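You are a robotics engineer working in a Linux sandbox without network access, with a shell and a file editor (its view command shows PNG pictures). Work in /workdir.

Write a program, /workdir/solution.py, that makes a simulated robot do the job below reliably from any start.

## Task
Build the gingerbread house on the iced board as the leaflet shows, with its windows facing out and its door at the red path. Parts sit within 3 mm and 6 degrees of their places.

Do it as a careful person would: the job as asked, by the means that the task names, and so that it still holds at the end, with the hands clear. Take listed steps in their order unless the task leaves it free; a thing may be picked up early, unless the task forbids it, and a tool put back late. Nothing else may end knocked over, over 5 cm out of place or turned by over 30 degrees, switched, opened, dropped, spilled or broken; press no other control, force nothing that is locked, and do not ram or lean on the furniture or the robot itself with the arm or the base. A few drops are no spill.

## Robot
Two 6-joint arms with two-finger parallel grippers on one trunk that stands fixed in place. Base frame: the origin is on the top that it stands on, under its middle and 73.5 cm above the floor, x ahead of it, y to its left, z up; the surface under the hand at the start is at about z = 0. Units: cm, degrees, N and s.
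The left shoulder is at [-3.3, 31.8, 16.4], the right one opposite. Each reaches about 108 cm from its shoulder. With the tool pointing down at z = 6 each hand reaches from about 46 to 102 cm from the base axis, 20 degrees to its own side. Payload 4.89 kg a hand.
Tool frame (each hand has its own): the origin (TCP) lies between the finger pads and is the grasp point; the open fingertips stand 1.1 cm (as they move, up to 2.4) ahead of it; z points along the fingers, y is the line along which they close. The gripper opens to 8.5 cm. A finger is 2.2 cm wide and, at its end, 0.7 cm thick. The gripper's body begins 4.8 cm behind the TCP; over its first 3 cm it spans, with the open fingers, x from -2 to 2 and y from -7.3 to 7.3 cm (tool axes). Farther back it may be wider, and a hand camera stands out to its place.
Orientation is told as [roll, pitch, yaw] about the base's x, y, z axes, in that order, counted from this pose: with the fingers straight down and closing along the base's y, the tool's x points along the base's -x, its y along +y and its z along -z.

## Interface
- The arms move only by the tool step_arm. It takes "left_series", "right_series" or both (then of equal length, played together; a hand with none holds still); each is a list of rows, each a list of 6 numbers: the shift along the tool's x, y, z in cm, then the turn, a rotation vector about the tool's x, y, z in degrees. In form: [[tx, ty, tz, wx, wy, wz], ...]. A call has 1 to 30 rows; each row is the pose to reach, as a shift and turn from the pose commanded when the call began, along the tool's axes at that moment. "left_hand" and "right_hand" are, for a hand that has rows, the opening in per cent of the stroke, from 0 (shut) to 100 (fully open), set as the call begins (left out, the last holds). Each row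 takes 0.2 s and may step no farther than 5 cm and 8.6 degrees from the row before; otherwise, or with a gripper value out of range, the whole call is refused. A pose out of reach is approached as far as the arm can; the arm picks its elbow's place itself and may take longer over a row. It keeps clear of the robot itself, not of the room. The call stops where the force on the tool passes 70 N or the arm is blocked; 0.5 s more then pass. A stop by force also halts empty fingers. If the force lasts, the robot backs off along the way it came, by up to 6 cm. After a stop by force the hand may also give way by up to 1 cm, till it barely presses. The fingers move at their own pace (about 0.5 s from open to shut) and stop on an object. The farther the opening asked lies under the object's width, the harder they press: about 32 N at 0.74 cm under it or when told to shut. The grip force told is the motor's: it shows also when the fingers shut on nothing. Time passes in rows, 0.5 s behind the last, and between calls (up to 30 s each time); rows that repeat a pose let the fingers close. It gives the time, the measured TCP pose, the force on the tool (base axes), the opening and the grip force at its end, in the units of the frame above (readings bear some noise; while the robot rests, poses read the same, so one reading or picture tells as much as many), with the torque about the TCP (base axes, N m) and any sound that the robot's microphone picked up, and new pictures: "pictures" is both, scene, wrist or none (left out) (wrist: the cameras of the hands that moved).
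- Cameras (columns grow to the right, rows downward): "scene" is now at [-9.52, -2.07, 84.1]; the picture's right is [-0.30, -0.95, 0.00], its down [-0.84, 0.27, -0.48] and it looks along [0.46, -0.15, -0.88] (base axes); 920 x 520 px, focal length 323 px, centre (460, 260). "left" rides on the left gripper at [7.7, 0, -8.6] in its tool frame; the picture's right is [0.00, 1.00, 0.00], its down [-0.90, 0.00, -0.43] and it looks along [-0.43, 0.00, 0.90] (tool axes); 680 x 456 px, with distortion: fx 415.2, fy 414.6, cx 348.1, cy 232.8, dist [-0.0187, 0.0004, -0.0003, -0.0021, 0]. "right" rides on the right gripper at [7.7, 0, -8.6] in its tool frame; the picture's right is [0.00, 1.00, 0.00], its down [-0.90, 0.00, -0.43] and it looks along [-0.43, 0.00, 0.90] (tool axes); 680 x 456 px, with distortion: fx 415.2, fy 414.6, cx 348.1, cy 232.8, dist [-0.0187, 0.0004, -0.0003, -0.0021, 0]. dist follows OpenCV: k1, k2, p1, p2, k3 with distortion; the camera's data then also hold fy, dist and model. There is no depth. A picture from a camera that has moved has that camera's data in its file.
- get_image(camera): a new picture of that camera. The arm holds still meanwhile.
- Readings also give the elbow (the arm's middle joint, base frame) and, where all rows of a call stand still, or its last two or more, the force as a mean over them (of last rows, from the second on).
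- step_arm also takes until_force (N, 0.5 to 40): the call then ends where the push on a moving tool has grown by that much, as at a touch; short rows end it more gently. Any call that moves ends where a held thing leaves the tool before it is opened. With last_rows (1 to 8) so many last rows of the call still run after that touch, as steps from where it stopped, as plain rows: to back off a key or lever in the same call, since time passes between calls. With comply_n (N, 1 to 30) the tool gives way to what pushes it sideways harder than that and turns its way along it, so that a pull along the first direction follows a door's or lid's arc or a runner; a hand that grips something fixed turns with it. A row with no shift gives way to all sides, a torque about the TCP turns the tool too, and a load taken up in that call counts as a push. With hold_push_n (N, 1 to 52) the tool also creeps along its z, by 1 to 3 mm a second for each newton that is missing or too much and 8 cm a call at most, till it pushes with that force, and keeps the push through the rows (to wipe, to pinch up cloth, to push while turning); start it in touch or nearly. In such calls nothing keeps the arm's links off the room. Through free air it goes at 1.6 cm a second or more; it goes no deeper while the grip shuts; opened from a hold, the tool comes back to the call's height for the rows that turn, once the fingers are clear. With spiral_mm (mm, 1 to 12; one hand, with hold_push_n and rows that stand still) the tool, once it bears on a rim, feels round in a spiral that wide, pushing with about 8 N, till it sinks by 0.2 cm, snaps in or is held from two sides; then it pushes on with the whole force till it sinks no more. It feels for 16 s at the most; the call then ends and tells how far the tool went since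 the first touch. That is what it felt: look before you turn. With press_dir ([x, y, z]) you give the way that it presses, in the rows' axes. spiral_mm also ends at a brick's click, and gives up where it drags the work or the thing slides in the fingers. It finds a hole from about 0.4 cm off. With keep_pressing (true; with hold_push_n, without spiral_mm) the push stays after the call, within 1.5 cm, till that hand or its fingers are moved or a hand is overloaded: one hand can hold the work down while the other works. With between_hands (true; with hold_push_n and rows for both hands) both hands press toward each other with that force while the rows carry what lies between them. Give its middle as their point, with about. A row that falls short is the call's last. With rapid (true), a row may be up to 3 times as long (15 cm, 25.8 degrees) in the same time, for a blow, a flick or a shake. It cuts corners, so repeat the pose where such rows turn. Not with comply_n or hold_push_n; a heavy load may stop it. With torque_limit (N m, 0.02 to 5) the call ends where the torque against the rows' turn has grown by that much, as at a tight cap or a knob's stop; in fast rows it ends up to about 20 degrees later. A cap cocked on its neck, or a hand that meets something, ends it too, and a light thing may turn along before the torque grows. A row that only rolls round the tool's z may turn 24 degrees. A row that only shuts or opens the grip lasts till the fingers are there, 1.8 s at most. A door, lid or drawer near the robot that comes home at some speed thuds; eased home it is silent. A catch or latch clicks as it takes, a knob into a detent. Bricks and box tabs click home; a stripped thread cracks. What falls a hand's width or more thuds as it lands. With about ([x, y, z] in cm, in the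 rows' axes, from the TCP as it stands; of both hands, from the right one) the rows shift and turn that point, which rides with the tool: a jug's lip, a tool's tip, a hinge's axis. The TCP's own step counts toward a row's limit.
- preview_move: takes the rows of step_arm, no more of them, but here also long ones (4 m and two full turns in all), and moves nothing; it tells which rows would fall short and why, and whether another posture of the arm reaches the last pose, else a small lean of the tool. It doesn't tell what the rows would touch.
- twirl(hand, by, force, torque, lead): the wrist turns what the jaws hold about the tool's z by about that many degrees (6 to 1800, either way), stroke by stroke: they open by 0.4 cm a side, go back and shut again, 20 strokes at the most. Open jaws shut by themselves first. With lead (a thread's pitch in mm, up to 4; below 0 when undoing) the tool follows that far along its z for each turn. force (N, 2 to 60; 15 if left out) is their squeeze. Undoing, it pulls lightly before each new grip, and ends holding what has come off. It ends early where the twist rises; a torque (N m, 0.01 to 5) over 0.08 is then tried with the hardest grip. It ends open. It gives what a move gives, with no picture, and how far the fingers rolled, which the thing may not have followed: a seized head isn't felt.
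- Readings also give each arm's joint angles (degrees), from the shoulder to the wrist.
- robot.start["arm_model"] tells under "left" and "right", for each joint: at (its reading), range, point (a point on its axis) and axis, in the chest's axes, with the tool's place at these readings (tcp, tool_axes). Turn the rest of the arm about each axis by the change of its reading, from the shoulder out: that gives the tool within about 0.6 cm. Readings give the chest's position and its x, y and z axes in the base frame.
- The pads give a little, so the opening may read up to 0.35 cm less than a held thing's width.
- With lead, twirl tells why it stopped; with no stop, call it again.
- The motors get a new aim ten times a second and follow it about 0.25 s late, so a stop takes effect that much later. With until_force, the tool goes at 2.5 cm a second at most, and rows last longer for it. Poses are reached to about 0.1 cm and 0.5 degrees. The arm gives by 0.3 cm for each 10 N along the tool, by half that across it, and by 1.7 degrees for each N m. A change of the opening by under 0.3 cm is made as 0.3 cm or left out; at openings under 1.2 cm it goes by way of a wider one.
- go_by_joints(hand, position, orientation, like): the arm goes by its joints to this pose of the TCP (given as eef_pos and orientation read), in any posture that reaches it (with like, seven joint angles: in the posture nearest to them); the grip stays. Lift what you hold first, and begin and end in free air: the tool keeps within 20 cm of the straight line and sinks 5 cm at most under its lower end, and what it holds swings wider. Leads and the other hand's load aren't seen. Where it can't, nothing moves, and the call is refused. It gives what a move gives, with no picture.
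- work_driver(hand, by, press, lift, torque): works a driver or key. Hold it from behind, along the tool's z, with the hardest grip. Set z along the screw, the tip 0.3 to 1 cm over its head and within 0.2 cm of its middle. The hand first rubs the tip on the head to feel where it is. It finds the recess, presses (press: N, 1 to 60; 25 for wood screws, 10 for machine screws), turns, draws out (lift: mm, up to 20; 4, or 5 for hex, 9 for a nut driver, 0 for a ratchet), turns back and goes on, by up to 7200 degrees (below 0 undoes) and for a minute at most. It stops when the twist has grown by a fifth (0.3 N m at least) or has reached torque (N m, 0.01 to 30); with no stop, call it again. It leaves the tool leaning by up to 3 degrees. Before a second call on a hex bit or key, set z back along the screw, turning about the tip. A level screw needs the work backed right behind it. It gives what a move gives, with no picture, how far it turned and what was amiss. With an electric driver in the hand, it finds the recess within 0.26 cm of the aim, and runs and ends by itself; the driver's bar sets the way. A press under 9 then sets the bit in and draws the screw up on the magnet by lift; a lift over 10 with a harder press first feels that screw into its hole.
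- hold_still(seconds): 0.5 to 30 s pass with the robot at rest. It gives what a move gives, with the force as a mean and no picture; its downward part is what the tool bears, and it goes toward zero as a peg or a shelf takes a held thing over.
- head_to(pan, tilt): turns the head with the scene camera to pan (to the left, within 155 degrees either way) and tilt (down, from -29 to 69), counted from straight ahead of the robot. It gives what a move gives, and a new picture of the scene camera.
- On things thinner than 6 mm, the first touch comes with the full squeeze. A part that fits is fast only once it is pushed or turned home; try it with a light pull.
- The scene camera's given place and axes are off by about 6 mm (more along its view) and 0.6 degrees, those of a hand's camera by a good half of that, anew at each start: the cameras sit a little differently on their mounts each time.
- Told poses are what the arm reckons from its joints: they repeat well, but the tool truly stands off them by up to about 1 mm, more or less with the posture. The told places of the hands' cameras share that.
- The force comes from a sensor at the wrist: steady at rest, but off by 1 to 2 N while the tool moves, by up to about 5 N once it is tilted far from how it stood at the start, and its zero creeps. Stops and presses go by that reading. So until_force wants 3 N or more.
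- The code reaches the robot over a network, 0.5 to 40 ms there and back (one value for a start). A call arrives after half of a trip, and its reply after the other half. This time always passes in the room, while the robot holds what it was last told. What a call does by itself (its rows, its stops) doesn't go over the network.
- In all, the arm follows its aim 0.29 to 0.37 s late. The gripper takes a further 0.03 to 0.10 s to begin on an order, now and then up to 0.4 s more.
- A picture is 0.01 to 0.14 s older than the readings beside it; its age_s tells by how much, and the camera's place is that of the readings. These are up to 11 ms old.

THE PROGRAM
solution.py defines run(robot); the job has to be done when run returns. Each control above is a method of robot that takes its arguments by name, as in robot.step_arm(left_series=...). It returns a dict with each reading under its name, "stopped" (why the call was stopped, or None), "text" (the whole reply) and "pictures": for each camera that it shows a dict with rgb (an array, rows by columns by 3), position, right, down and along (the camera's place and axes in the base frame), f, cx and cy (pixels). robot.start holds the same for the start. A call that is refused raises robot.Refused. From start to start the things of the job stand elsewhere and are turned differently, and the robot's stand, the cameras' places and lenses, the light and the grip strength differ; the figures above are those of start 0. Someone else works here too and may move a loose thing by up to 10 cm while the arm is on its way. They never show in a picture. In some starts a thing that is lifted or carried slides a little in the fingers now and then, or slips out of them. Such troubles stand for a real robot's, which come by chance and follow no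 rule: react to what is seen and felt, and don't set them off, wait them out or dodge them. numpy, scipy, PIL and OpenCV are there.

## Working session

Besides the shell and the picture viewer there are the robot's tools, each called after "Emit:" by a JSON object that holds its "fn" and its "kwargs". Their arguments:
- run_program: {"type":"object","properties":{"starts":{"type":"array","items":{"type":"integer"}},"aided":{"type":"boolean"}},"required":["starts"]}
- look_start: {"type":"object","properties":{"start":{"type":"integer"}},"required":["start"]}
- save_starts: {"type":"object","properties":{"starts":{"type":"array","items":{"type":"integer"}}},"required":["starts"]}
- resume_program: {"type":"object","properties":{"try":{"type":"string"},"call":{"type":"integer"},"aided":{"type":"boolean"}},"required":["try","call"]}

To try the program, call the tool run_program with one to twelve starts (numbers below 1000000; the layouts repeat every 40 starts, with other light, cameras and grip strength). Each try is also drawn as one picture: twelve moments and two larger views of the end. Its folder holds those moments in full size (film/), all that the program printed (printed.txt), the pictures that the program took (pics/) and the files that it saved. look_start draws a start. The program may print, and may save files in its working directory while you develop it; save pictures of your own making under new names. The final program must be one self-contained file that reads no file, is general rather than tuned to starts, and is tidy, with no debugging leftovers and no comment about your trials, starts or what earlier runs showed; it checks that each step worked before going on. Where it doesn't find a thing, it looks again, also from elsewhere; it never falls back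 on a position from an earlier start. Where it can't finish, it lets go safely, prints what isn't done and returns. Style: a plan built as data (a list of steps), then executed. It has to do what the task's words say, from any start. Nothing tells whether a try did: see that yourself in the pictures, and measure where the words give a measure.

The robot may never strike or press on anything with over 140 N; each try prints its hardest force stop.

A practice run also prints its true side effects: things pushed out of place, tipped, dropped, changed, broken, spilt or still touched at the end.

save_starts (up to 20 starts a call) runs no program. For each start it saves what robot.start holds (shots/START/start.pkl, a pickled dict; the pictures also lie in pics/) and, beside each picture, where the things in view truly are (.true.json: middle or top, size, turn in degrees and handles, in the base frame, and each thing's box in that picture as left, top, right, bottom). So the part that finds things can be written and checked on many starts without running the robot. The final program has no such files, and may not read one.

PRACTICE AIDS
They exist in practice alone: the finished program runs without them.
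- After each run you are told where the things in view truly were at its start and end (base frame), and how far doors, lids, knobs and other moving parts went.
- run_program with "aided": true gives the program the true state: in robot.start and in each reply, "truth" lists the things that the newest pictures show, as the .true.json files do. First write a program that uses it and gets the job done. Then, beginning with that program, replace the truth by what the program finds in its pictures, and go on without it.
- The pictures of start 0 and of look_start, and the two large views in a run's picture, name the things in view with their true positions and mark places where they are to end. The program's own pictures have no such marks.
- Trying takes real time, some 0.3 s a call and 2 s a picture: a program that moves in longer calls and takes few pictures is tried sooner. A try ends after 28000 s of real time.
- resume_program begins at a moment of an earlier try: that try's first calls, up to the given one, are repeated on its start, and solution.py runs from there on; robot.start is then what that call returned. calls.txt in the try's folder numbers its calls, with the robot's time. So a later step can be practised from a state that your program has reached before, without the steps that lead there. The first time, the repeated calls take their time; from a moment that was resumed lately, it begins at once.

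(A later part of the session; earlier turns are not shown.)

```bash
cd /workdir; cat src/d_motion.py; cat dev/tail.py
```

```text
# ------------------------------------------------------- arms and free space

JOINT_LIMITS = np.array([[-170, -95, 14, -66, 12, -175], [170, 112, 159, 273, 168, 175]])
PARKED = {"left": (0, -15, 90, 75, 90, 0), "right": (-160, -10, 90, 80, 90, 0)}
STROKE = 8.48
CEILING = 50                        # the tool keeps under the head
MAST = np.vstack([np.linspace((0, 0, 10, 2.2), (-16, 0, 80, 2.2), 30), np.linspace((-10, 0, 9, 2), (5.5, 0, 9, 2), 9),
                  [(0, 0, 0, 4.8), (0, 0, 4, 4.3)]])
GRIPPER_BODY = np.array([(0, y, -7, 2.1) for y in (-2.2, 0, 2.2)] + [(0, 0, -12.5, 4.3), (0, 0, -17, 4.6)]
                        + [(-4.1, y, z, 1.8) for y in (-0.7, 0.7) for z in (-9.6, -11.3)]
                        + [(5.2, 0, -11.5, 1), (7.9, 0, -10, 2)])


def hand_balls(width):
    """Balls (x, y, z, radius) in the tool's frame that hold the gripper and its camera."""
    tip, pad = fingertip(width), width / 2
    top = [np.interp(width, [0, 2.1, 4.2, 8.5], values) for values in ([5.8, 6.15, 6.4, 6.5], [-6.35, -6.95, -7.5, -8.9])]
    finger = [(x, pad + 0.35, tip - back, 0.37) for x in (-0.74, 0.74) for back in (0.37, 1.2, 2.4)]
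    finger += [(0, pad + 0.7, tip - back, 0.7) for back in (1.2, 2.4, 3.6)]
    finger += [(x, *knuckle, 0.65) for x in (-1.2, 0, 1.2) for knuckle in np.linspace((pad + 2.75, tip - 5), top, 6)]
    return np.vstack([finger, np.multiply(finger, [1, -1, 1, 1]), GRIPPER_BODY])


def load_balls(shape, place):
    """Balls in the tool's frame over a held thing."""
    points = [apply(place @ frame, list(product(*(np.linspace(a, b, int((b - a) / 3) + 2) for a, b in zip(low, high)))))
              for low, high, frame in shape.blocks]
    return np.c_[np.vstack(points), np.full(sum(map(len, points)), 0.1)]


def carried(tools, balls):
    """Balls of the tool's frame in the base frame, for each pose of the tool."""
    places = balls[:, :3] @ tools[:, :3, :3].transpose(0, 2, 1) + tools[:, None, :3, 3]
    return np.concatenate([places, np.broadcast_to(balls[:, 3:], (*places.shape[:2], 1))], 2)


def ball_gap(balls, others):
    """For each pose, the least gap between two sets of balls."""
    first, second = balls[..., :3], np.swapaxes(others[..., :3], -1, -2)
    squares = (first ** 2).sum(-1)[..., None] - 2 * first @ second + (second ** 2).sum(-2)[..., None, :]
    return (np.sqrt(np.abs(squares)) - balls[..., 3:] - others[..., None, :, 3]).min((1, 2))


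def block_gap(balls, blocks):
    """For each pose, the least gap between balls and any of the blocks, each in its own measure; at most 9."""
    gap = np.minimum(4 * (balls[..., 2] - balls[..., 3]).min(1), 9)        # the table may be grazed
    bounds = list(product(*zip((balls[..., :3] - balls[..., 3:]).min((0, 1)), (balls[..., :3] + balls[..., 3:]).max((0, 1)))))
    for low, high, frame, measure in blocks:
        back = inverse(frame)
        points = apply(back, bounds)
        if np.maximum(low - points.max(0), points.min(0) - high).max() > measure * gap.max():
            continue
        gap = np.minimum(gap, (block_distance(apply(back, balls[..., :3]), low, high) - balls[..., 3]).min(1) / measure)
    return gap


def span(change):
    """How large a change of the joint angles is; the outer joints count for less."""
    return np.abs(change * np.array([1, 1, 1, 0.6, 0.5, 0.3])).max(-1)


class Linkage:
    """One arm's geometry, with the elbow up."""

    def __init__(self, side):
        self.sign = 1 if side == "right" else -1
        self.shoulder = np.array([6, -42 * self.sign, 16.39])

    def chain(self, joints):
        """For rows of joint angles: the tool's poses, the sideways axis, the elbow and the wrist's joints."""
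        swing, lift, bend, nod, lean, roll = np.radians(np.atleast_2d(joints)).T[..., None]
        ahead = np.cos(swing) * X + self.sign * np.sin(swing) * Y
        aside = self.sign * np.cross(Z, ahead)
        pitch = lift + bend - nod
        out = ahead * np.cos(pitch) - Z * np.sin(pitch)
        tool_z = aside * np.cos(lean) - (Z * np.cos(pitch) + ahead * np.sin(pitch)) * np.sin(lean)
        tool_x = -out * np.cos(roll) - self.sign * np.cross(tool_z, out) * np.sin(roll)
        elbow = self.shoulder + 42.5 * (ahead * np.sin(lift) + Z * np.cos(lift))
        first = elbow + 39.2 * (ahead * np.sin(lift + bend) + Z * np.cos(lift + bend))
        second = first + 13.4 * aside
        third = second + 10 * out
        tools = np.tile(np.eye(4), (len(out), 1, 1))
        tools[:, :3] = np.stack([tool_x, np.cross(tool_z, tool_x), tool_z, third + 24.2 * tool_z], 2)
        return tools, aside, elbow, first, second, third

    def joints(self, tools):
        """The joint angles for poses of the tool; not a number where a pose is out of reach."""
        tools = np.reshape(tools, (-1, 4, 4))
        tool_x, tool_z = tools[:, :3, 0], tools[:, :3, 2]
        wrist = tools[:, :3, 3] - 24.2 * tool_z - self.shoulder
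        with np.errstate(invalid="ignore"):
            swing = self.sign * np.arctan2(wrist[:, 1], wrist[:, 0]) - np.arcsin(13.4 / np.hypot(*wrist.T[:2]))
            swing = (swing + np.pi) % (2 * np.pi) - np.pi
            ahead = np.cos(swing)[:, None] * X + self.sign * np.sin(swing)[:, None] * Y
            lean = np.arccos(np.clip(self.sign * (np.cross(Z, ahead) * tool_z).sum(1), -1, 1))
            pitch = np.arctan2(-(tool_z * ahead).sum(1), -tool_z[:, 2])
            out = ahead * np.cos(pitch)[:, None] - Z * np.sin(pitch)[:, None]
            far, high = ((wrist - 10 * out) * ahead).sum(1), (wrist - 10 * out)[:, 2]
            bend = np.arccos((far ** 2 + high ** 2 - 42.5 ** 2 - 39.2 ** 2) / (2 * 42.5 * 39.2))
            lift = np.arctan2(far, high) - np.arctan2(39.2 * np.sin(bend), 42.5 + 39.2 * np.cos(bend))
            roll = np.arctan2(-self.sign * (np.cross(tool_z, out) * tool_x).sum(1), -(out * tool_x).sum(1))
        return np.degrees([swing, lift, bend, lift + bend - pitch, lean, roll]).T

    def balls(self, joints):
        """The tool's poses, and balls over the arm: base and upper arm, forearm, wrist."""
        tools, aside, elbow, first, second, third = self.chain(joints)

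        def limb(start, end, radius, count):
            places = np.linspace(start, end, count, axis=1)
            return np.concatenate([places, np.full((*places.shape[:2], 1), radius)], 2)

        shoulder = np.broadcast_to(self.shoulder, elbow.shape)
        upper = [limb(shoulder - 14 * Z, shoulder + Z, 6.8, 4), limb(shoulder + 5 * aside, shoulder + 15 * aside, 6.5, 3),
                 limb(shoulder + 13.8 * aside, elbow + 13.8 * aside, 5.5, 10), limb(elbow + 15 * aside, elbow, 6.3, 4)]
        wrist = [limb(first - aside, second, 4.4, 5), limb(second, third, 4.4, 3),
                 limb(third - tools[:, :3, 2], third + 4 * tools[:, :3, 2], 4.4, 2)]
        return tools, np.hstack(upper), limb(elbow + 0.7 * aside, first + 0.7 * aside, 4.4, 10), np.hstack(wrist)


class Space:
    """Tells how freely one arm stands among blocks and the rest of the robot."""

    def __init__(self, linkage, blocks, rest):
        self.linkage, self.blocks, self.rest = linkage, blocks, rest

    def gap(self, joints, width, load=None):
        """For each row of joint angles, the room left round the hand; links and joints keep a reserve."""
        joints = np.atleast_2d(joints)
        gaps = np.minimum(joints - JOINT_LIMITS[0], JOINT_LIMITS[1] - joints).min(1) / 3 - 0.7
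        gaps[np.isnan(gaps)] = -99
        good = gaps > 0
        if good.any():
            tools, upper, fore, wrist = self.linkage.balls(joints[good])
            hand = carried(tools, hand_balls(width) if load is None else np.vstack([hand_balls(width), load]))
            links = np.hstack([upper[:, 10:], fore, wrist])
            off_axis = np.hypot(*(wrist[:, 7, :2] - self.linkage.shoulder[:2]).T)
            gaps[good] = np.min([gaps[good], block_gap(hand, self.blocks), block_gap(links, self.blocks) - 1,
                                 CEILING - tools[:, 2, 3], 2 * (off_axis - 15.5),
                                 ball_gap(np.hstack([upper[:, 5:], fore, wrist, hand]), self.rest) - 1.4,
                                 ball_gap(np.hstack([wrist, hand]), upper[:, :15]) - 2.3,
                                 ball_gap(hand, fore) - 2.3], axis=0)
        return gaps

    def route(self, start, goal, width, load=None, trail=(), tries=500):
        """Joint angles to pass on a free way: straight, over things, back along the trail or round them; else None."""
        ends = np.array([start, goal])
        room = self.gap(ends, width, load)

        def passable(first, last, clearance=1.8):
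            """The way has to keep well clear, less so just at its ends."""
            joints = np.linspace(first, last, int(span(last - first) / 1.2) + 2)
            wanted = np.minimum((room + 0.1 * span(joints[:, None] - ends)).min(1) - 0.15, clearance)
            return all((self.gap(joints[some], width, load) >= wanted[some]).all()
                       for some in (slice(None, None, 7), slice(None)))

        tools, chance = self.linkage.chain(ends)[0], np.random.default_rng(0)
        ways = [[start, goal]]
        for height in tools[:, 2, 3].min() + np.array([3, 6, 10, 15, 22, 30, 38]):
            over = self.linkage.joints([shift(z=max(height - tool[2, 3], 0)) @ tool for tool in tools])
            ways += [] if np.isnan(over).any() else [[start, *over, goal]]
        for clearance, way in [*product((3.2, 1.8), ways), *[(0.5, [start, *trail[::-1], goal])] * (len(trail) > 0)]:
            if all(passable(*leg, clearance) for leg in zip(way, way[1:])):
                return way
        trees = [[[start]], [[goal]]]           # ways that grow from both ends till they meet
        for index in range(tries):
            own, opposite = trees[index % 2], trees[1 - index % 2]
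            way = own[chance.integers(len(own)) * (index % 6 > 1)]
            new = way[-1] + chance.uniform(5, 30) * chance.normal([0, -0.3, 0, -0.2, 0, 0], 0.7)
            if passable(way[-1], new):
                own.append(way + [new])
                for rest in sorted(opposite, key=lambda rest: span(rest[-1] - new))[:3]:
                    if passable(new, rest[-1]):
                        return (own[-1] + rest[::-1])[::1 - 2 * (index % 2)]
        return None


class Arm:
    """Moves one arm and takes its camera's pictures."""

    def __init__(self, link, side):
        self.link, self.side, self.linkage = link, side, Linkage(side)
        self.latest = Picture(link.robot.start["pictures"][side])
        self.mount = inverse(self.tool) @ self.latest.camera
        self.calibrated = False
        self.trail = []                     # the joint angles by which it came to watch the other hand
        self.table = (0, None)              # the most table that a picture has shown, and its tone

    def reading(self, name):
        return np.array(self.link.state[f"{self.side}_{name}"], float)

    @property
    def tool(self):
        turned = Rotation.from_euler("xyz", self.reading("orientation"), degrees=True)
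        return pose(self.reading("eef_pos"), turned.as_matrix() @ DOWN)

    pose = tool                             # as the holder of a part

    @property
    def joints(self):
        joints = self.linkage.joints(self.tool)[0]
        return np.delete(self.reading("joint angles"), 2) if np.isnan(joints).any() else joints

    @property
    def width(self):
        return float(self.reading("grip_width"))

    def body(self, joints):
        tools, *links = self.linkage.balls(joints)
        return np.hstack([*links, carried(tools, hand_balls(self.width))])[0]

    def cover(self):
        """The arm as it hides things from the other hand's camera."""
        balls = np.vstack([self.linkage.balls(self.joints)[3][0], carried(self.tool[None], GRIPPER_BODY)[0]])
        return [(finger_solids(self.width), self.tool), ([Ball(None, ball[3], ball[:3]) for ball in balls], np.eye(4))]

    def follow(self, poses, width=None, look=False, **options):
        """Plays poses of the tool, one a row; tells whether it got through them."""
        poses = list(poses) + [poses[-1]] * (2 if look else 0)
        if width is not None:
            options[f"{self.side}_hand"] = float(np.clip(100 * width / STROKE, 0, 100))
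        while poses:
            back, rows = inverse(self.tool), []
            while poses and len(rows) < 30 and (not rows or np.linalg.norm(rows[-1][3:]) < 140):
                rows.append(to_row(back @ poses.pop(0)).tolist())
            options["pictures"] = "wrist" if look and not poses else "none"
            reply = self.link.call("step_arm", **{f"{self.side}_series": rows}, **options)
            if reply["stopped"] or "out of reach" in reply["text"]:
                return False
        return True

    def line(self, goal, step=4.0, start=None):
        start = self.tool if start is None else start
        row = to_row(inverse(start) @ goal)
        count = int(max(np.linalg.norm(row[:3]) / step, np.linalg.norm(row[3:]) / min(7, 4 * step))) + 1
        return [start @ from_row(row * (i + 1) / count) for i in range(count)]

    def sweep(self, stations, step=4.2):
        """Poses of the tool as the joints go evenly from station to station."""
        poses = []
        for first, last in zip(stations, stations[1:]):
            tools = self.linkage.chain(np.linspace(first, last, 40))[0]
            steps = np.array([apart(a, b) for a, b in zip(tools, tools[1:])]) / [step, 1.7 * step]
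            effort = np.r_[0, np.maximum(steps.max(1), np.abs(last - first).max() / 39 / 9 + 1e-9).cumsum()]
            shares = np.interp(np.linspace(0, effort[-1], int(effort[-1]) + 2)[1:], effort, np.linspace(0, 1, 40))
            poses += list(self.linkage.chain(first + np.r_[shares, 1][:, None] * (last - first))[0])
        return poses

    def grip(self, width, look=False):
        self.follow([self.tool] * 2, width, look)

    def holds(self, grip):
        return self.reading("finger_force") >= 0.3 * grip.hold

    def back_off(self, distance):
        self.follow(self.line(self.tool @ shift(z=-distance), 1.5), look=True)

    def picture(self):
        """What the hand's camera shows now."""
        if self.side not in self.link.state["pictures"]:
            self.link.call("step_arm", **{f"{self.side}_series": [[0.0] * 6] * 2}, pictures="wrist")
        self.latest = Picture(self.link.state["pictures"][self.side])
        self.table = max((self.latest.table, self.latest.tint), self.table, key=lambda seen: seen[0])
        self.latest.tint = self.table[1]
        return self.view_from(self.tool)

    def view_from(self, tool):
        """The latest picture as if it were taken with the tool there."""
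        picture = copy(self.latest)
        picture.arm, picture.tool, picture.camera = self, tool, tool @ self.mount
        picture.cover = [(finger_solids(self.width), tool)]
        return picture


class Link:
    """The robot and its latest reply."""

    def __init__(self, robot):
        self.robot, self.state = robot, robot.start

    def call(self, control, **arguments):
        try:
            self.state = getattr(self.robot, control)(**arguments)
        except self.robot.Refused as refusal:
            raise Setback(f"the robot refused a move: {refusal}")
        return self.state


# ---- dev logging
import pickle, time, traceback, io
np.set_printoptions(precision=2, suppress=True, linewidth=200)
LOG, TXT, CALLS, B = [], [], [0], []
NAME = {WALL: 'gingerbread wall', BOARD: 'iced stone board', DOOR_GABLE: 'door gable', WINDOW_GABLE: 'window gable', ROOF: 'gingerbread roof',
        WAFER: 'pink ridge wafer', CHIMNEY: 'red chimney', TREE: 'biscuit tree', LOLLIPOP: 'orange lollipop', LEAFLET: 'gingerbread leaflet',
        PLATE_RACK: 'plate rack', TREE_RACK: 'tree rack'}
STACK = []
def note(*a, loud=False):
    s = f"[{CALLS[0]} {B[0].link.state['clock']:.0f}s] " + ' '.join(str(x) for x in a); TXT.append('  ' * len(STACK) + s)
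    if loud: print(s)
def brief(x):
    if isinstance(x, np.ndarray) and x.shape == (4, 4): return f"<{x[0,3]:.2f},{x[1,3]:.2f},{x[2,3]:.2f} h{heading(x):.1f} t{np.degrees(np.arccos(np.clip(abs(x[2,2]),0,1))):.1f}>"
    if isinstance(x, Thing): return NAME[x.shape].split()[-1] + ('' if x in B[0].site.things else brief(x.pose))
    if isinstance(x, Grasp): return f"grasp{x.grip.width}{brief(x.place)}"
    if isinstance(x, Grip): return ''
    if isinstance(x, Shape): return NAME.get(x, 'whole')
    if isinstance(x, Arm): return x.side
    if isinstance(x, (Kind, Step)): return x.name
    if isinstance(x, Move): return f"Move({x.cost:.2f} {x.arm.side} {brief(x.part)} {brief(x.part.pose)} {brief(x.grasp)} to {brief(x.goal)})"
    if isinstance(x, Fit): return f"Fit({x.values} share {x.share:.2f} n{x.count})"
    if isinstance(x, (Picture, Region)): return ''
    if isinstance(x, (tuple, list)): return '(' + ' '.join(brief(y) for y in x) + ')' if len(x) < 7 else '..'
    if isinstance(x, np.ndarray) and x.size > 8: return '..'
    if isinstance(x, float): return f'{x:.2f}'
    return str(x)
def spy(owner, name, head=True, nargs=9):
    g = globals(); f = g[name] if owner is None else getattr(owner, name)
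    def w(*a, **k):
        args = ' '.join(brief(x) for x in a[0 if owner is None else 1:][:nargs]); t = time.process_time()
        if head: note(name, args)
        STACK.append(name)
        try: r = f(*a, **k)
        except Setback as e:
            STACK.pop()
            if not getattr(e, 'told', 0): e.told = 1; note('SETBACK in', name, e)
            raise
        STACK.pop()
        if r is not None or not head: note(name, '' if head else args, '->', brief(r), f'cpu{time.process_time()-t:.1f}' if time.process_time() - t > 1 else '')
        return r
    g.__setitem__(name, w) if owner is None else setattr(owner, name, w)
for n in ('find_bench', 'calibrate', 'relocate', 'retrieve', 'inspect'): spy(Scout, n)
for n in [k for k in vars(Builder) if callable(getattr(Builder, k)) and k not in ('lower', 'pictures', 'check_hold', 'close_in', 'perform', 'poise', 'put_aside')]: spy(Builder, n)
spy(Builder, 'lower', False); spy(Planner, 'choose', False); spy(Site, 'seek', False, 0)
spy(None, 'identify', False, 2); spy(None, 'fit_held', False, 0); spy(None, 'trace', False, 0); spy(Site, 'sits', False, 2); spy(None, 'fit_views', False, 1); spy(Site, 'measure', False, 2)
_fv = fit_views; _raw = _fv.__closure__[[c for c in _fv.__code__.co_freevars].index('f')].cell_contents
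def fit_views(*a, **k): return (_raw if STACK and STACK[-1] in ('identify', 'fit_held', 'seek', 'measure') else _fv)(*a, **k)
_call = Link.call
def call(self, control, **k):
    r = _call(self, control, **k); CALLS[0] += 1; b = B[0]
    side = 'left' if 'left_series' in k else 'right' if 'right_series' in k else None
    if side and (r['stopped'] or 'out of reach' in r['text'] or 'until_force' in k or side + '_hand' in k and len(k[side + '_series']) <= 2):
        note('  .', side, 'w', r[side + '_grip_width'], 'f', r[side + '_finger_force'], 'F', r[side + '_contact_force'], 'z', r[side + '_eef_pos'][2], (r['stopped'] or '')[:70], 'OUT OF REACH' if 'out of reach' in r['text'] else '')
    for line in r['text'].split('\n'):
        if 'sound' in line.lower() or 'heard' in line.lower(): note('  SOUND', line[:100])
    st = {n: v for n, v in r.items() if n != 'pictures'}
    LOG.append(dict(call=CALLS[0], stack=list(STACK), side=side, args={n: v for n, v in k.items() if 'series' not in n}, state=st,
                    pics={c: {n: (v if n != 'rgb' else cv2.imencode('.png', np.asarray(v))[1]) for n, v in p.items()} for c, p in r['pictures'].items()},
                    mounts={a.side: a.mount for a in b.arms}, tints={a.side: a.table[1] for a in b.arms}, bench=b.site.bench,
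                    things=[(NAME[t.shape], t.pose, t.holder.side if isinstance(t.holder, Arm) else NAME[t.holder.shape] if t.holder else None) for t in b.site.things], lost=[i for i, t in enumerate(b.site.things) if t.lost]))
    if r.get('truth') and side:
        T = r['truth']['things'] if isinstance(r['truth'], dict) else r['truth']
        for part in b.site.on([a for a in b.arms if a.side == side][0]):
            c = corners(part.shape); mid = apply(part.pose, (c.min(0) + c.max(0)) / 2)
            near = [t for t in T if t['name'] == NAME[part.shape]]
            if near:
                t = min(near, key=lambda t: np.linalg.norm(t['centre'] - mid))
                note('  TRUE held off (tool)', (t['centre'] - mid) @ part.holder.tool[:3, :3], 'yaw', t['yaw'], 'tilt', t['tilt'], 'vs', brief(part.pose))
    return r
Link.call = call
def truths():
    T = B[0].link.state.get('truth') or []
    return T['things'] if isinstance(T, dict) else T
def mid_of(part, place=None):
    c = corners(part.shape); return apply(part.pose if place is None else place, (c.min(0) + c.max(0)) / 2)
_note = Scout.note
def noted(self, part, place, pictures):
    _note(self, part, place, pictures); near = [t for t in truths() if t['name'] == NAME[part.shape]]
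    t = min(near, key=lambda t: np.linalg.norm(t['centre'] - mid_of(part, place))) if near else None
    note('NOTED', brief(part), brief(place), part.step.name if part.step else f'askew {part.askew} depth {part.depth}', t and (t['centre'] - mid_of(part, place), t['yaw'], t['tilt']))
Scout.note = noted
def verdict(b):
    if 'truth' not in b.link.state or not b.site.all(BOARD): return
    seen = {}
    for p in range(2):
        b.link.call('head_to', pan=-25 - 10 * p, tilt=58)
        for t in truths(): seen[t['name'], tuple(t['centre'])] = t
    for e in LOG[::-1]:
        T = e['state'].get('truth') or []
        for t in T['things'] if isinstance(T, dict) else T:
            if t['name'] not in [k[0] for k in seen] or t['name'].split()[-1] in ('wall', 'tree') and sum(k[0] == t['name'] for k in seen) < 2 and all(np.linalg.norm(np.subtract(k[1], t['centre'])) > 3 for k in seen if k[0] == t['name']): seen[t['name'], tuple(t['centre'])] = t
    tb = [t for t in seen.values() if 'board' in t['name']][0]; P = shift(*tb['centre'][:2]) @ turn(Z, heading(b.board.pose)); bad = []
    for st in PLAN:
        seat = P @ st.seats[0]; m = mid_of(Thing(st.kind.shape, seat)); c = [t for t in seen.values() if t['name'] == NAME[st.kind.shape]]
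        t = min(c, key=lambda t: np.linalg.norm(t['centre'] - m)); d = np.linalg.norm(t['centre'] - m); dt = abs(t['tilt'] - 40 * (st.kind is ROOFS))
        dy = abs((t['yaw'] - heading(seat) + st.kind.shape.period / 2) % st.kind.shape.period - st.kind.shape.period / 2) * (st.kind is not LOLLIPOPS)
        if d > .3 or dt > 6 or dy > 6: bad.append(f'{st.name} off {d:.2f} tilt {dt} yaw {dy:.0f}')
    print('VERDICT', bad or 'OK'); note('VERDICT', str(bad or 'OK'))
_init = Scout.__init__
def init(self, robot): B[:] = [self]; _init(self, robot)
Scout.__init__ = init
_run = run
def run(robot):
    try: _run(robot); verdict(B[0])
    except Exception as e: print(traceback.format_exc()[-700:] if not isinstance(e, Setback) else '')
    finally:
        print('calls', CALLS[0], 'clock', B[0].link.state['clock'], 'cpu', round(time.process_time()))
        open('trace.txt', 'w').write('\n'.join(TXT)); pickle.dump(LOG, open('log.pkl', 'wb'))
```

```bash
cd /workdir; grep -n "^def \|^class " src/c_vision.py; sed -n '/^def fit_held/,/^def insight/p' src/c_vision.py; cat dev/lib.py; cat dev/plan.py; cat dev/flat.py; cat dev/mkd.sh
```

```text
9:class Picture:
63:def cast_rays(eye, rays, scene):
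80:def likeness(tone, tint):
89:def corners(shape):
93:def template(picture, shape, place, others=(), count=900):
114:def agreement(picture, points, colours, shifts=np.zeros((1, 3))):
125:def seeds(picture, shape, height, others, region):
142:class Region:
157:def search(picture, shape, rests, region, others=()):
180:def borders(picture, shape, place, others, outline=False):
208:def find_borders(picture, pixels, normals, before, after, reach):
235:class Fit:
242:def fit_views(shape, pictures, layout, doubt, slack, others=()):
279:def fit_pose(shape, pictures, place, doubt, slack, others=(), axes=None):
288:def identify(picture, shape, rests, region, others=()):
298:def judge(picture, shape, place, others):
306:def in_view(picture, shape, place, others):
315:def path_shown(pictures, place):
321:def fit_held(shape, pictures, place, pinch, grip, others):
342:def crests(picture):
350:def trace(shape, pictures, place, pivot, reach, others, lead=0.0):
386:def insight(picture, shape, place, pinch, others):
397:def surface(shape, count=220):
413:def block_distance(points, low, high):
419:class Clearance:
438:class Surprise:
471:def guesses(views, shape, clearance):
506:def vouch(pictures, shape, place, scene):
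def fit_held(shape, pictures, place, pinch, grip, others):
    """A held part's pose after any slide between the pads, and the share of its borders that bear that out."""
    doubt = np.maximum(grip.play * [0.3, 0, 0.4, 3, 5, 3], 0.06)
    rest, thinned = inverse(pinch) @ place, 0.07 / grip.width          # the pads make it look thinner

    def fit_from(start):
        def layout(row):
            squeezed = from_row(start + row[:6]) @ np.diag([1, 1 - thinned + row[6], 1, 1])
            return [(pinch @ squeezed @ rest, each.camera) for each in pictures]

        fit = fit_views(shape, pictures, layout, [*doubt, 0.02 + 0.5 * thinned], 0.6, others)
        return pinch @ from_row((start + fit.values[:6]) * grip.play) @ rest, fit.share

    best = fit_from(np.zeros(6))
    slides = (0.7, 0), (1.4, 0), (2.1, 0), (2.8, 0), (0.3, 9), (0.3, -9), (-0.6, 0)
    for z, pitch in slides if best[1] < 0.75 else ():
        slid, share = fit_from(np.array([0, 0, z, 0, pitch, 0]))
        best = (slid, share) if share > best[1] + 0.05 else best
    return best


def crests(picture):
    """For each pixel, how much it lies on the crest of an edge, by the edge's normal: the terms xx, 2 xy and yy."""
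    smooth = cv2.GaussianBlur(picture.rgb, (0, 0), 0.7)
    across, down = (cv2.Sobel(smooth, -1, *order, scale=1 / 8) for order in ((1, 0), (0, 1)))
    terms = np.dstack([(across ** 2).sum(2), 2 * (across * down).sum(2), (down ** 2).sum(2)])
    return terms / np.maximum(cv2.dilate(terms[..., 0] + terms[..., 2], np.ones((5, 5))), 16)[..., None]


def trace(shape, pictures, place, pivot, reach, others, lead=0.0):
    """Follows a small part by trying its edges, whatever their colours, at every shift and turn within reach.

    The reach is a row about the pivot, counted from the lead along the pivot's z. Gives the best pose, and
    from 0 to 1 how well the pictures bear it out.
    """
    rest, images, steps = inverse(pivot) @ place, [crests(each) for each in pictures], np.repeat([0.1, 1.7], 3)
    expected = max(20, sum(len(borders(each, shape, place, others, True)[0]) for each in pictures))

    def rate(middle, counts, scale, blur):
        rows = middle + scale * steps * list(product(*(range(-count, count + 1) for count in counts)))
        axes = Rotation.from_rotvec(rows[:, 3:], degrees=True).as_matrix().transpose(0, 2, 1)
        hits = [np.zeros((len(rows), 0))]
        for picture, image in zip(pictures, images):
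            points, _, normals, _, _ = borders(picture, shape, pivot @ from_row(middle) @ rest, others, True)
            if len(points):
                pixels = picture.pixels(apply(pivot, apply(rest, points) @ axes + rows[:, None, :3]))
                terms = cv2.remap(cv2.GaussianBlur(image, (0, 0), blur), np.float32(pixels), None, cv2.INTER_LINEAR)
                hits.append((terms * normals[:, [0, 0, 1]] * normals[:, [0, 1, 1]]).sum(2))
        shares = np.hstack(hits).sum(1) / max(np.hstack(hits).shape[1], 0.8 * expected)
        return rows, expected * shares - np.minimum((rows / steps) ** 2, 2).sum(1), shares

    def refine(row):
        for count, scale, blur in ((3, 0.4, 1.0), (2, 0.15, 0.6)):
            rows, marks, shares = rate(row, count * (np.array(reach) > 0), scale, blur)
            row = rows[marks.argmax()]
        return marks.max(), pivot @ from_row(row) @ rest, min(1.0, 1.5 * shares[marks.argmax()])

    rows, marks, _ = rate(np.r_[lead * Z, 0, 0, 0], (reach / steps).astype(int), 1, 1.5)
    found = [refine(np.zeros(6))]
    for _ in range(6):
        found.append(refine(rows[marks.argmax()]))
        marks[(np.abs(rows - rows[marks.argmax()]) < 2.5 * steps).all(1)] = -np.inf
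    return max(found, key=lambda each: each[0])[1:]


def insight(picture, shape, place, pinch, others):
import sys,glob,json,pickle,time,os
for f in sorted(glob.glob('/workdir/src/*.py')): exec(compile(open(f).read(),f,'exec'))
from PIL import Image, ImageDraw
sys.path.insert(0,'/workdir/dev')
from show import load, sheet
np.set_printoptions(precision=3,suppress=True,linewidth=170)
SH={'iced stone board':BOARD,'gingerbread wall':WALL,'door gable':DOOR_GABLE,'window gable':WINDOW_GABLE,'gingerbread roof':ROOF,'pink ridge wafer':WAFER,'red chimney':CHIMNEY,'biscuit tree':TREE,'orange lollipop':LOLLIPOP,'gingerbread leaflet':LEAFLET}
def things(t): return t['things'] if isinstance(t,dict) else t
def start_truth(s):
    out={}
    for f in glob.glob(f'/workdir/shots/{s}/pics/*.true.json'):
        for t in things(json.load(open(f))): out[(t['name'],tuple(t['centre']))]=t
    return list(out.values())
def tpose(t):
    sh=SH[t['name']]; c=np.array(t['centre'],float)
    if sh is LOLLIPOP: return None
    return pose([c[0],c[1],t['foot_top_z'][0]])@turn(Z,t['yaw'])
def draw(pic,scene,scale=2,box=None,marks=True):
    im=np.clip(pic.rgb,0,255).astype('u1'); im=cv2.resize(im,None,fx=scale,fy=scale,interpolation=cv2.INTER_CUBIC)
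    for k,(sh,T) in enumerate(scene):
        P,px,n,a,b=borders(pic,sh,T,[(s.solids,t) for j,(s,t) in enumerate(scene) if j!=k])
        if not len(P): continue
        off,ok=find_borders(pic,px,n,a,b,2)
        for p,o,g in zip(px,off,ok):
            cv2.circle(im,tuple(np.rint((p+.5)*scale-.5).astype(int)),1,(0,255,0) if g and abs(o)<1.2 else (255,0,255),-1)
    if box is not None: im=im[int(box[1]*scale):int(box[3]*scale),int(box[0]*scale):int(box[2]*scale)]
    return im
def crop_box(pic,sh,T,pad=25):
    o=pic.pixels(apply(T,corners(sh))); return np.r_[np.maximum(o.min(0)-pad,0),np.minimum(o.max(0)+pad,pic.size)]
COLS=np.array([(90,130,200),(255,255,255),(60,60,60),(140,70,20),(220,180,110),(255,130,200),(220,0,0),(0,200,0),(255,140,0),(255,255,0)])
def classmap(p): return (p.chances().astype('f4')@COLS).clip(0,255).astype('u1')
def tool_of(r,side): return pose(r[side+'_eef_pos'],Rotation.from_euler('xyz',r[side+'_orientation'],degrees=True).as_matrix()@DOWN)
def wpic(d,mount=None,tint=None):
    tag,c,pic,r=d; p=Picture(pic); p.tool=tool_of(r,c)
    if mount is not None: p.camera=p.tool@mount
    if tint is not None: p.tint=tint
    p.cover=[(finger_solids(r[c+'_grip_width']),p.tool)]
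    return p
SH.update({'plate rack':PLATE_RACK,'tree rack':TREE_RACK})
class Run:
    def __init__(s,name): s.L={e['call']:e for e in pickle.load(open(f'/workdir/runs/{name}/log.pkl','rb'))}
    def pic(s,c):
        e=s.L[c]; side,d=next(iter(e['pics'].items())); d=dict(d,rgb=cv2.imdecode(d['rgb'],1)); p=Picture(d); p.raw=d['rgb']; p.side=side
        if side!='scene':
            n=s.L.get(c+1,e); p.tool=tool_of(e['state'],side); p.camera=p.tool@e['mounts'][side]
            if n['tints'][side] is not None: p.tint=n['tints'][side]
            p.cover=[(finger_solids(e['state'][side+'_grip_width']),p.tool)]
        return p
    def scene(s,c): return [(SH[n],T) for n,T,h in s.L[c]['things']]
    def withpics(s,a=0,b=9999): return [c for c,e in s.L.items() if e['pics'] and a<=c<=b]
    def truth(s,c):
        t=s.L[c]['state'].get('truth'); return things(t) if t else []
class FakeRobot0:
    def __init__(s,n): s.start=pickle.load(open(f'/workdir/shots/{n}/start.pkl','rb'))
def restore(R,c,n=0):
    """A Builder in the state logged at call c (parts held by racks or board are given their true holders)."""
    b=Builder(FakeRobot0(n)); e=R.L[c]; b.link.state=dict(e['state'],pictures={}); S=b.site; S.bench=e['bench']
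    for a in b.arms: a.mount=e['mounts'][a.side]; a.calibrated=True
    for name,T,h in e['things']:
        sh=SH[name]; S.things.append(Thing(sh,T,None,next((s.kind for s in PLAN if s.kind.shape is sh),None)))
    for t,(name,T,h) in zip(S.things,e['things']):
        if h: t.holder=b.arms[h=='right'] if h in('left','right') else S.all(SH[h])[0]; t.put(T)
    return b
exec(open('/workdir/dev/lib.py').read())
class FakeRobot:
    def __init__(s,n): s.start=pickle.load(open(f'/workdir/shots/{n}/start.pkl','rb'))
def set_arm(b,arm,q):
    T=arm.linkage.chain(q)[0][0]; b.link.state[arm.side+'_eef_pos']=T[:3,3]; b.link.state[arm.side+'_orientation']=Rotation.from_matrix(T[:3,:3]@DOWN).as_euler('xyz',degrees=True)
def world(n):
    b=Builder(FakeRobot(n)); T=start_truth(n); S=b.site
    extra=json.load(open('/workdir/dev/layouts.json')) if os.path.exists('/workdir/dev/layouts.json') else {}
    T=extra.get(str(n),T)
    w=min([t['centre'] for t in T if t['name']=='gingerbread wall']); S.bench=shift(w[0]+9,w[1])@turn(Z,-90)
    for sh,P in ((PLATE_RACK,S.bench),(TREE_RACK,shift(w[0]+20,w[1]-47)@turn(Z,-90))): S.add(Thing(sh,P))
    for t in T:
        sh=SH.get(t['name']); kind=next((s.kind for s in PLAN if s.kind.shape is sh),None)
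        if sh is LOLLIPOP:
            P=turn(Z,t['yaw'])@kind.rest; S.things.append(Thing(sh,shift(*t['centre'][:2])@pose(P[:3,2]*[1.6,1.6,0])@P,None,kind))
        elif sh in(BOARD,LEAFLET,ROOF,WAFER,CHIMNEY): S.things.append(Thing(sh,tpose(t),None,kind))
    if not S.all(LEAFLET): S.things.append(Thing(LEAFLET,S.bench@shift(22,24)))
    for a in b.arms:
        set_arm(b,a,PARKED[a.side]); a.calibrated=True
    return b
def tilt(T): return np.degrees(np.arccos(np.clip(-T[2,2],-1,1)))
def play(b,st,watch=True):
    out=[]
    for k in range(3):
        try: moves=b.choose(st)
        except Setback as e: out.append('FAIL:'+st.name); break
        for m in moves:
            G=m.grasp.place; o=b.other(m.arm); final=m.goal.holder is b.board
            if m is moves[0]: set_arm(b,o,PARKED[o.side])
            q=m.arm.linkage.joints([m.part.pose@G@shift(z=-7.5),(pose((m.part.depth+HOVER)*m.part.way_out) if m is moves[0] else shift())@m.part.pose@G,(pose((m.goal.depth+HOVER)*m.goal.way_out) if m is moves[-1] else shift())@m.goal.pose@G,m.goal.pose@G@shift(z=-7.5)])
            r='' if b.space(m.arm,None,False).route(m.arm.joints,q[0],m.grasp.grip.opening) else 'NOROUTE1'
            t0=tilt(m.part.pose@G); set_arm(b,o,PARKED[o.side])
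            r+='' if b.space(m.arm,m.part).route(q[1],q[2],m.grasp.grip.width,load_balls(m.part.shape,inverse(G))) else 'NOROUTE2'
            set_arm(b,m.arm,q[2]); b.link.state[m.arm.side+'_grip_width']=m.grasp.grip.width; m.part.go(m.part.at(inverse(G),m.arm)); m.part.grasp=m.grasp
            if final and watch:
                V=b.lookouts(m.arm,m.part,b.watch_room(m.arm,m.part,m.goal.pose))
                if not V and m.grasp.grip.blind:
                    got='!NOSHOW'
                    for i,T in enumerate(b.showing(m.arm,m.part)[:9:4]):
                        set_arm(b,m.arm,m.arm.linkage.joints(T)[0]); L=b.lookouts(m.arm,m.part,b.watch_room(m.arm,m.part,m.part.pose))
                        if L: got='!SHOW%d:%d'%(i,len(L)); break
                    r+=got
                else: r+=''
            out.append(f"{'' if final else 'STAGE' if m is moves[-1] else f'RELAY{m.goal.middle.round()}'}{m.arm.side[0]}{m.cost:.1f}/{t0:.0f}{r}")
        set_arm(b,m.arm,q[3]); m.part.go(m.goal); m.part.step=st if final else None
        if final: break
    return out
if __name__=='__main__':
  for n in map(int,sys.argv[1:]):
    b=world(n); out=[]; t0=time.process_time()
    for st in PLAN: out+=play(b,st) if [p for p in b.site.all(st.kind.shape) if p.step is None] else ['-']
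    print(n,f'{time.process_time()-t0:.0f}s',' '.join(out),flush=True)
# flat.py kind count layouts... : can the planner rescue a plate that lies flat at random spots?
import sys; A=sys.argv[1:]; sys.argv=sys.argv[:1]; __name__='x'
exec(open('/workdir/dev/plan.py').read())
rng=np.random.default_rng(0)
for n in map(int,A[2:]):
    b=world(n); st=[s for s in PLAN if A[0] in s.name][0]
    for s in PLAN[:PLAN.index(st)]:
        ps=[p for p in b.site.all(s.kind.shape) if p.step is None]
        if ps: ps[0].go(b.site.seats(s)[0]); ps[0].step=s
    parts=[p for p in b.site.all(st.kind.shape) if p.step is None]; part=parts[0]; a,z=part.middle,(b.board.pose@st.seats[0])[:3,3]; out=[]; t0=time.process_time()
    solid=[(lo,hi,t.pose@f,1) for t in b.site.things if t is not part for lo,hi,f in t.shape.blocks]; cs=corners(part.shape)
    while len(out)<int(A[1]):
        c=a+rng.uniform(0,1.1)*(z-a)+rng.normal(0,6,3); P=turn(Z,rng.uniform(0,360))@turn(X,rng.choice([90,-90]))@pose(-cs.mean(0))
        on=block_distance(apply(inverse(b.board.pose),np.r_[c[:2],1]),np.array([-12,-8.5,-9]),np.array([12,8.5,9]))<0
        P=shift(c[0],c[1],.33+2.1*on)@P; balls=load_balls(part.shape,P); balls[:,2]+=.1; balls[:,3]=0
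        if min(block_distance(apply(inverse(f),balls[:,:3]),lo,hi).min() for lo,hi,f,_ in solid)<0.02: continue
        part.go(Thing(part.shape,P,askew=True)); m=b.moves(st,[part]); tk=b.options(part,part,st.kind.grasps+st.kind.rescues)
        out.append(('B' if on else '')+(f"{'RS'[m[-1].goal.holder is not b.board]}{m[0].cost:.0f}" if m else f'X{len(tk)}'))
    print(n,' '.join(out),f'{time.process_time()-t0:.0f}s',flush=True)
#!/bin/sh
# mkd.sh seed 'step','step'
cd /workdir; printf "\nDROP_SEED, DROP_STEPS = $1, [$2]\n" > /tmp/dd.py; dev/mk.sh dev/tail.py /tmp/dd.py dev/${3:-drop}.py
```

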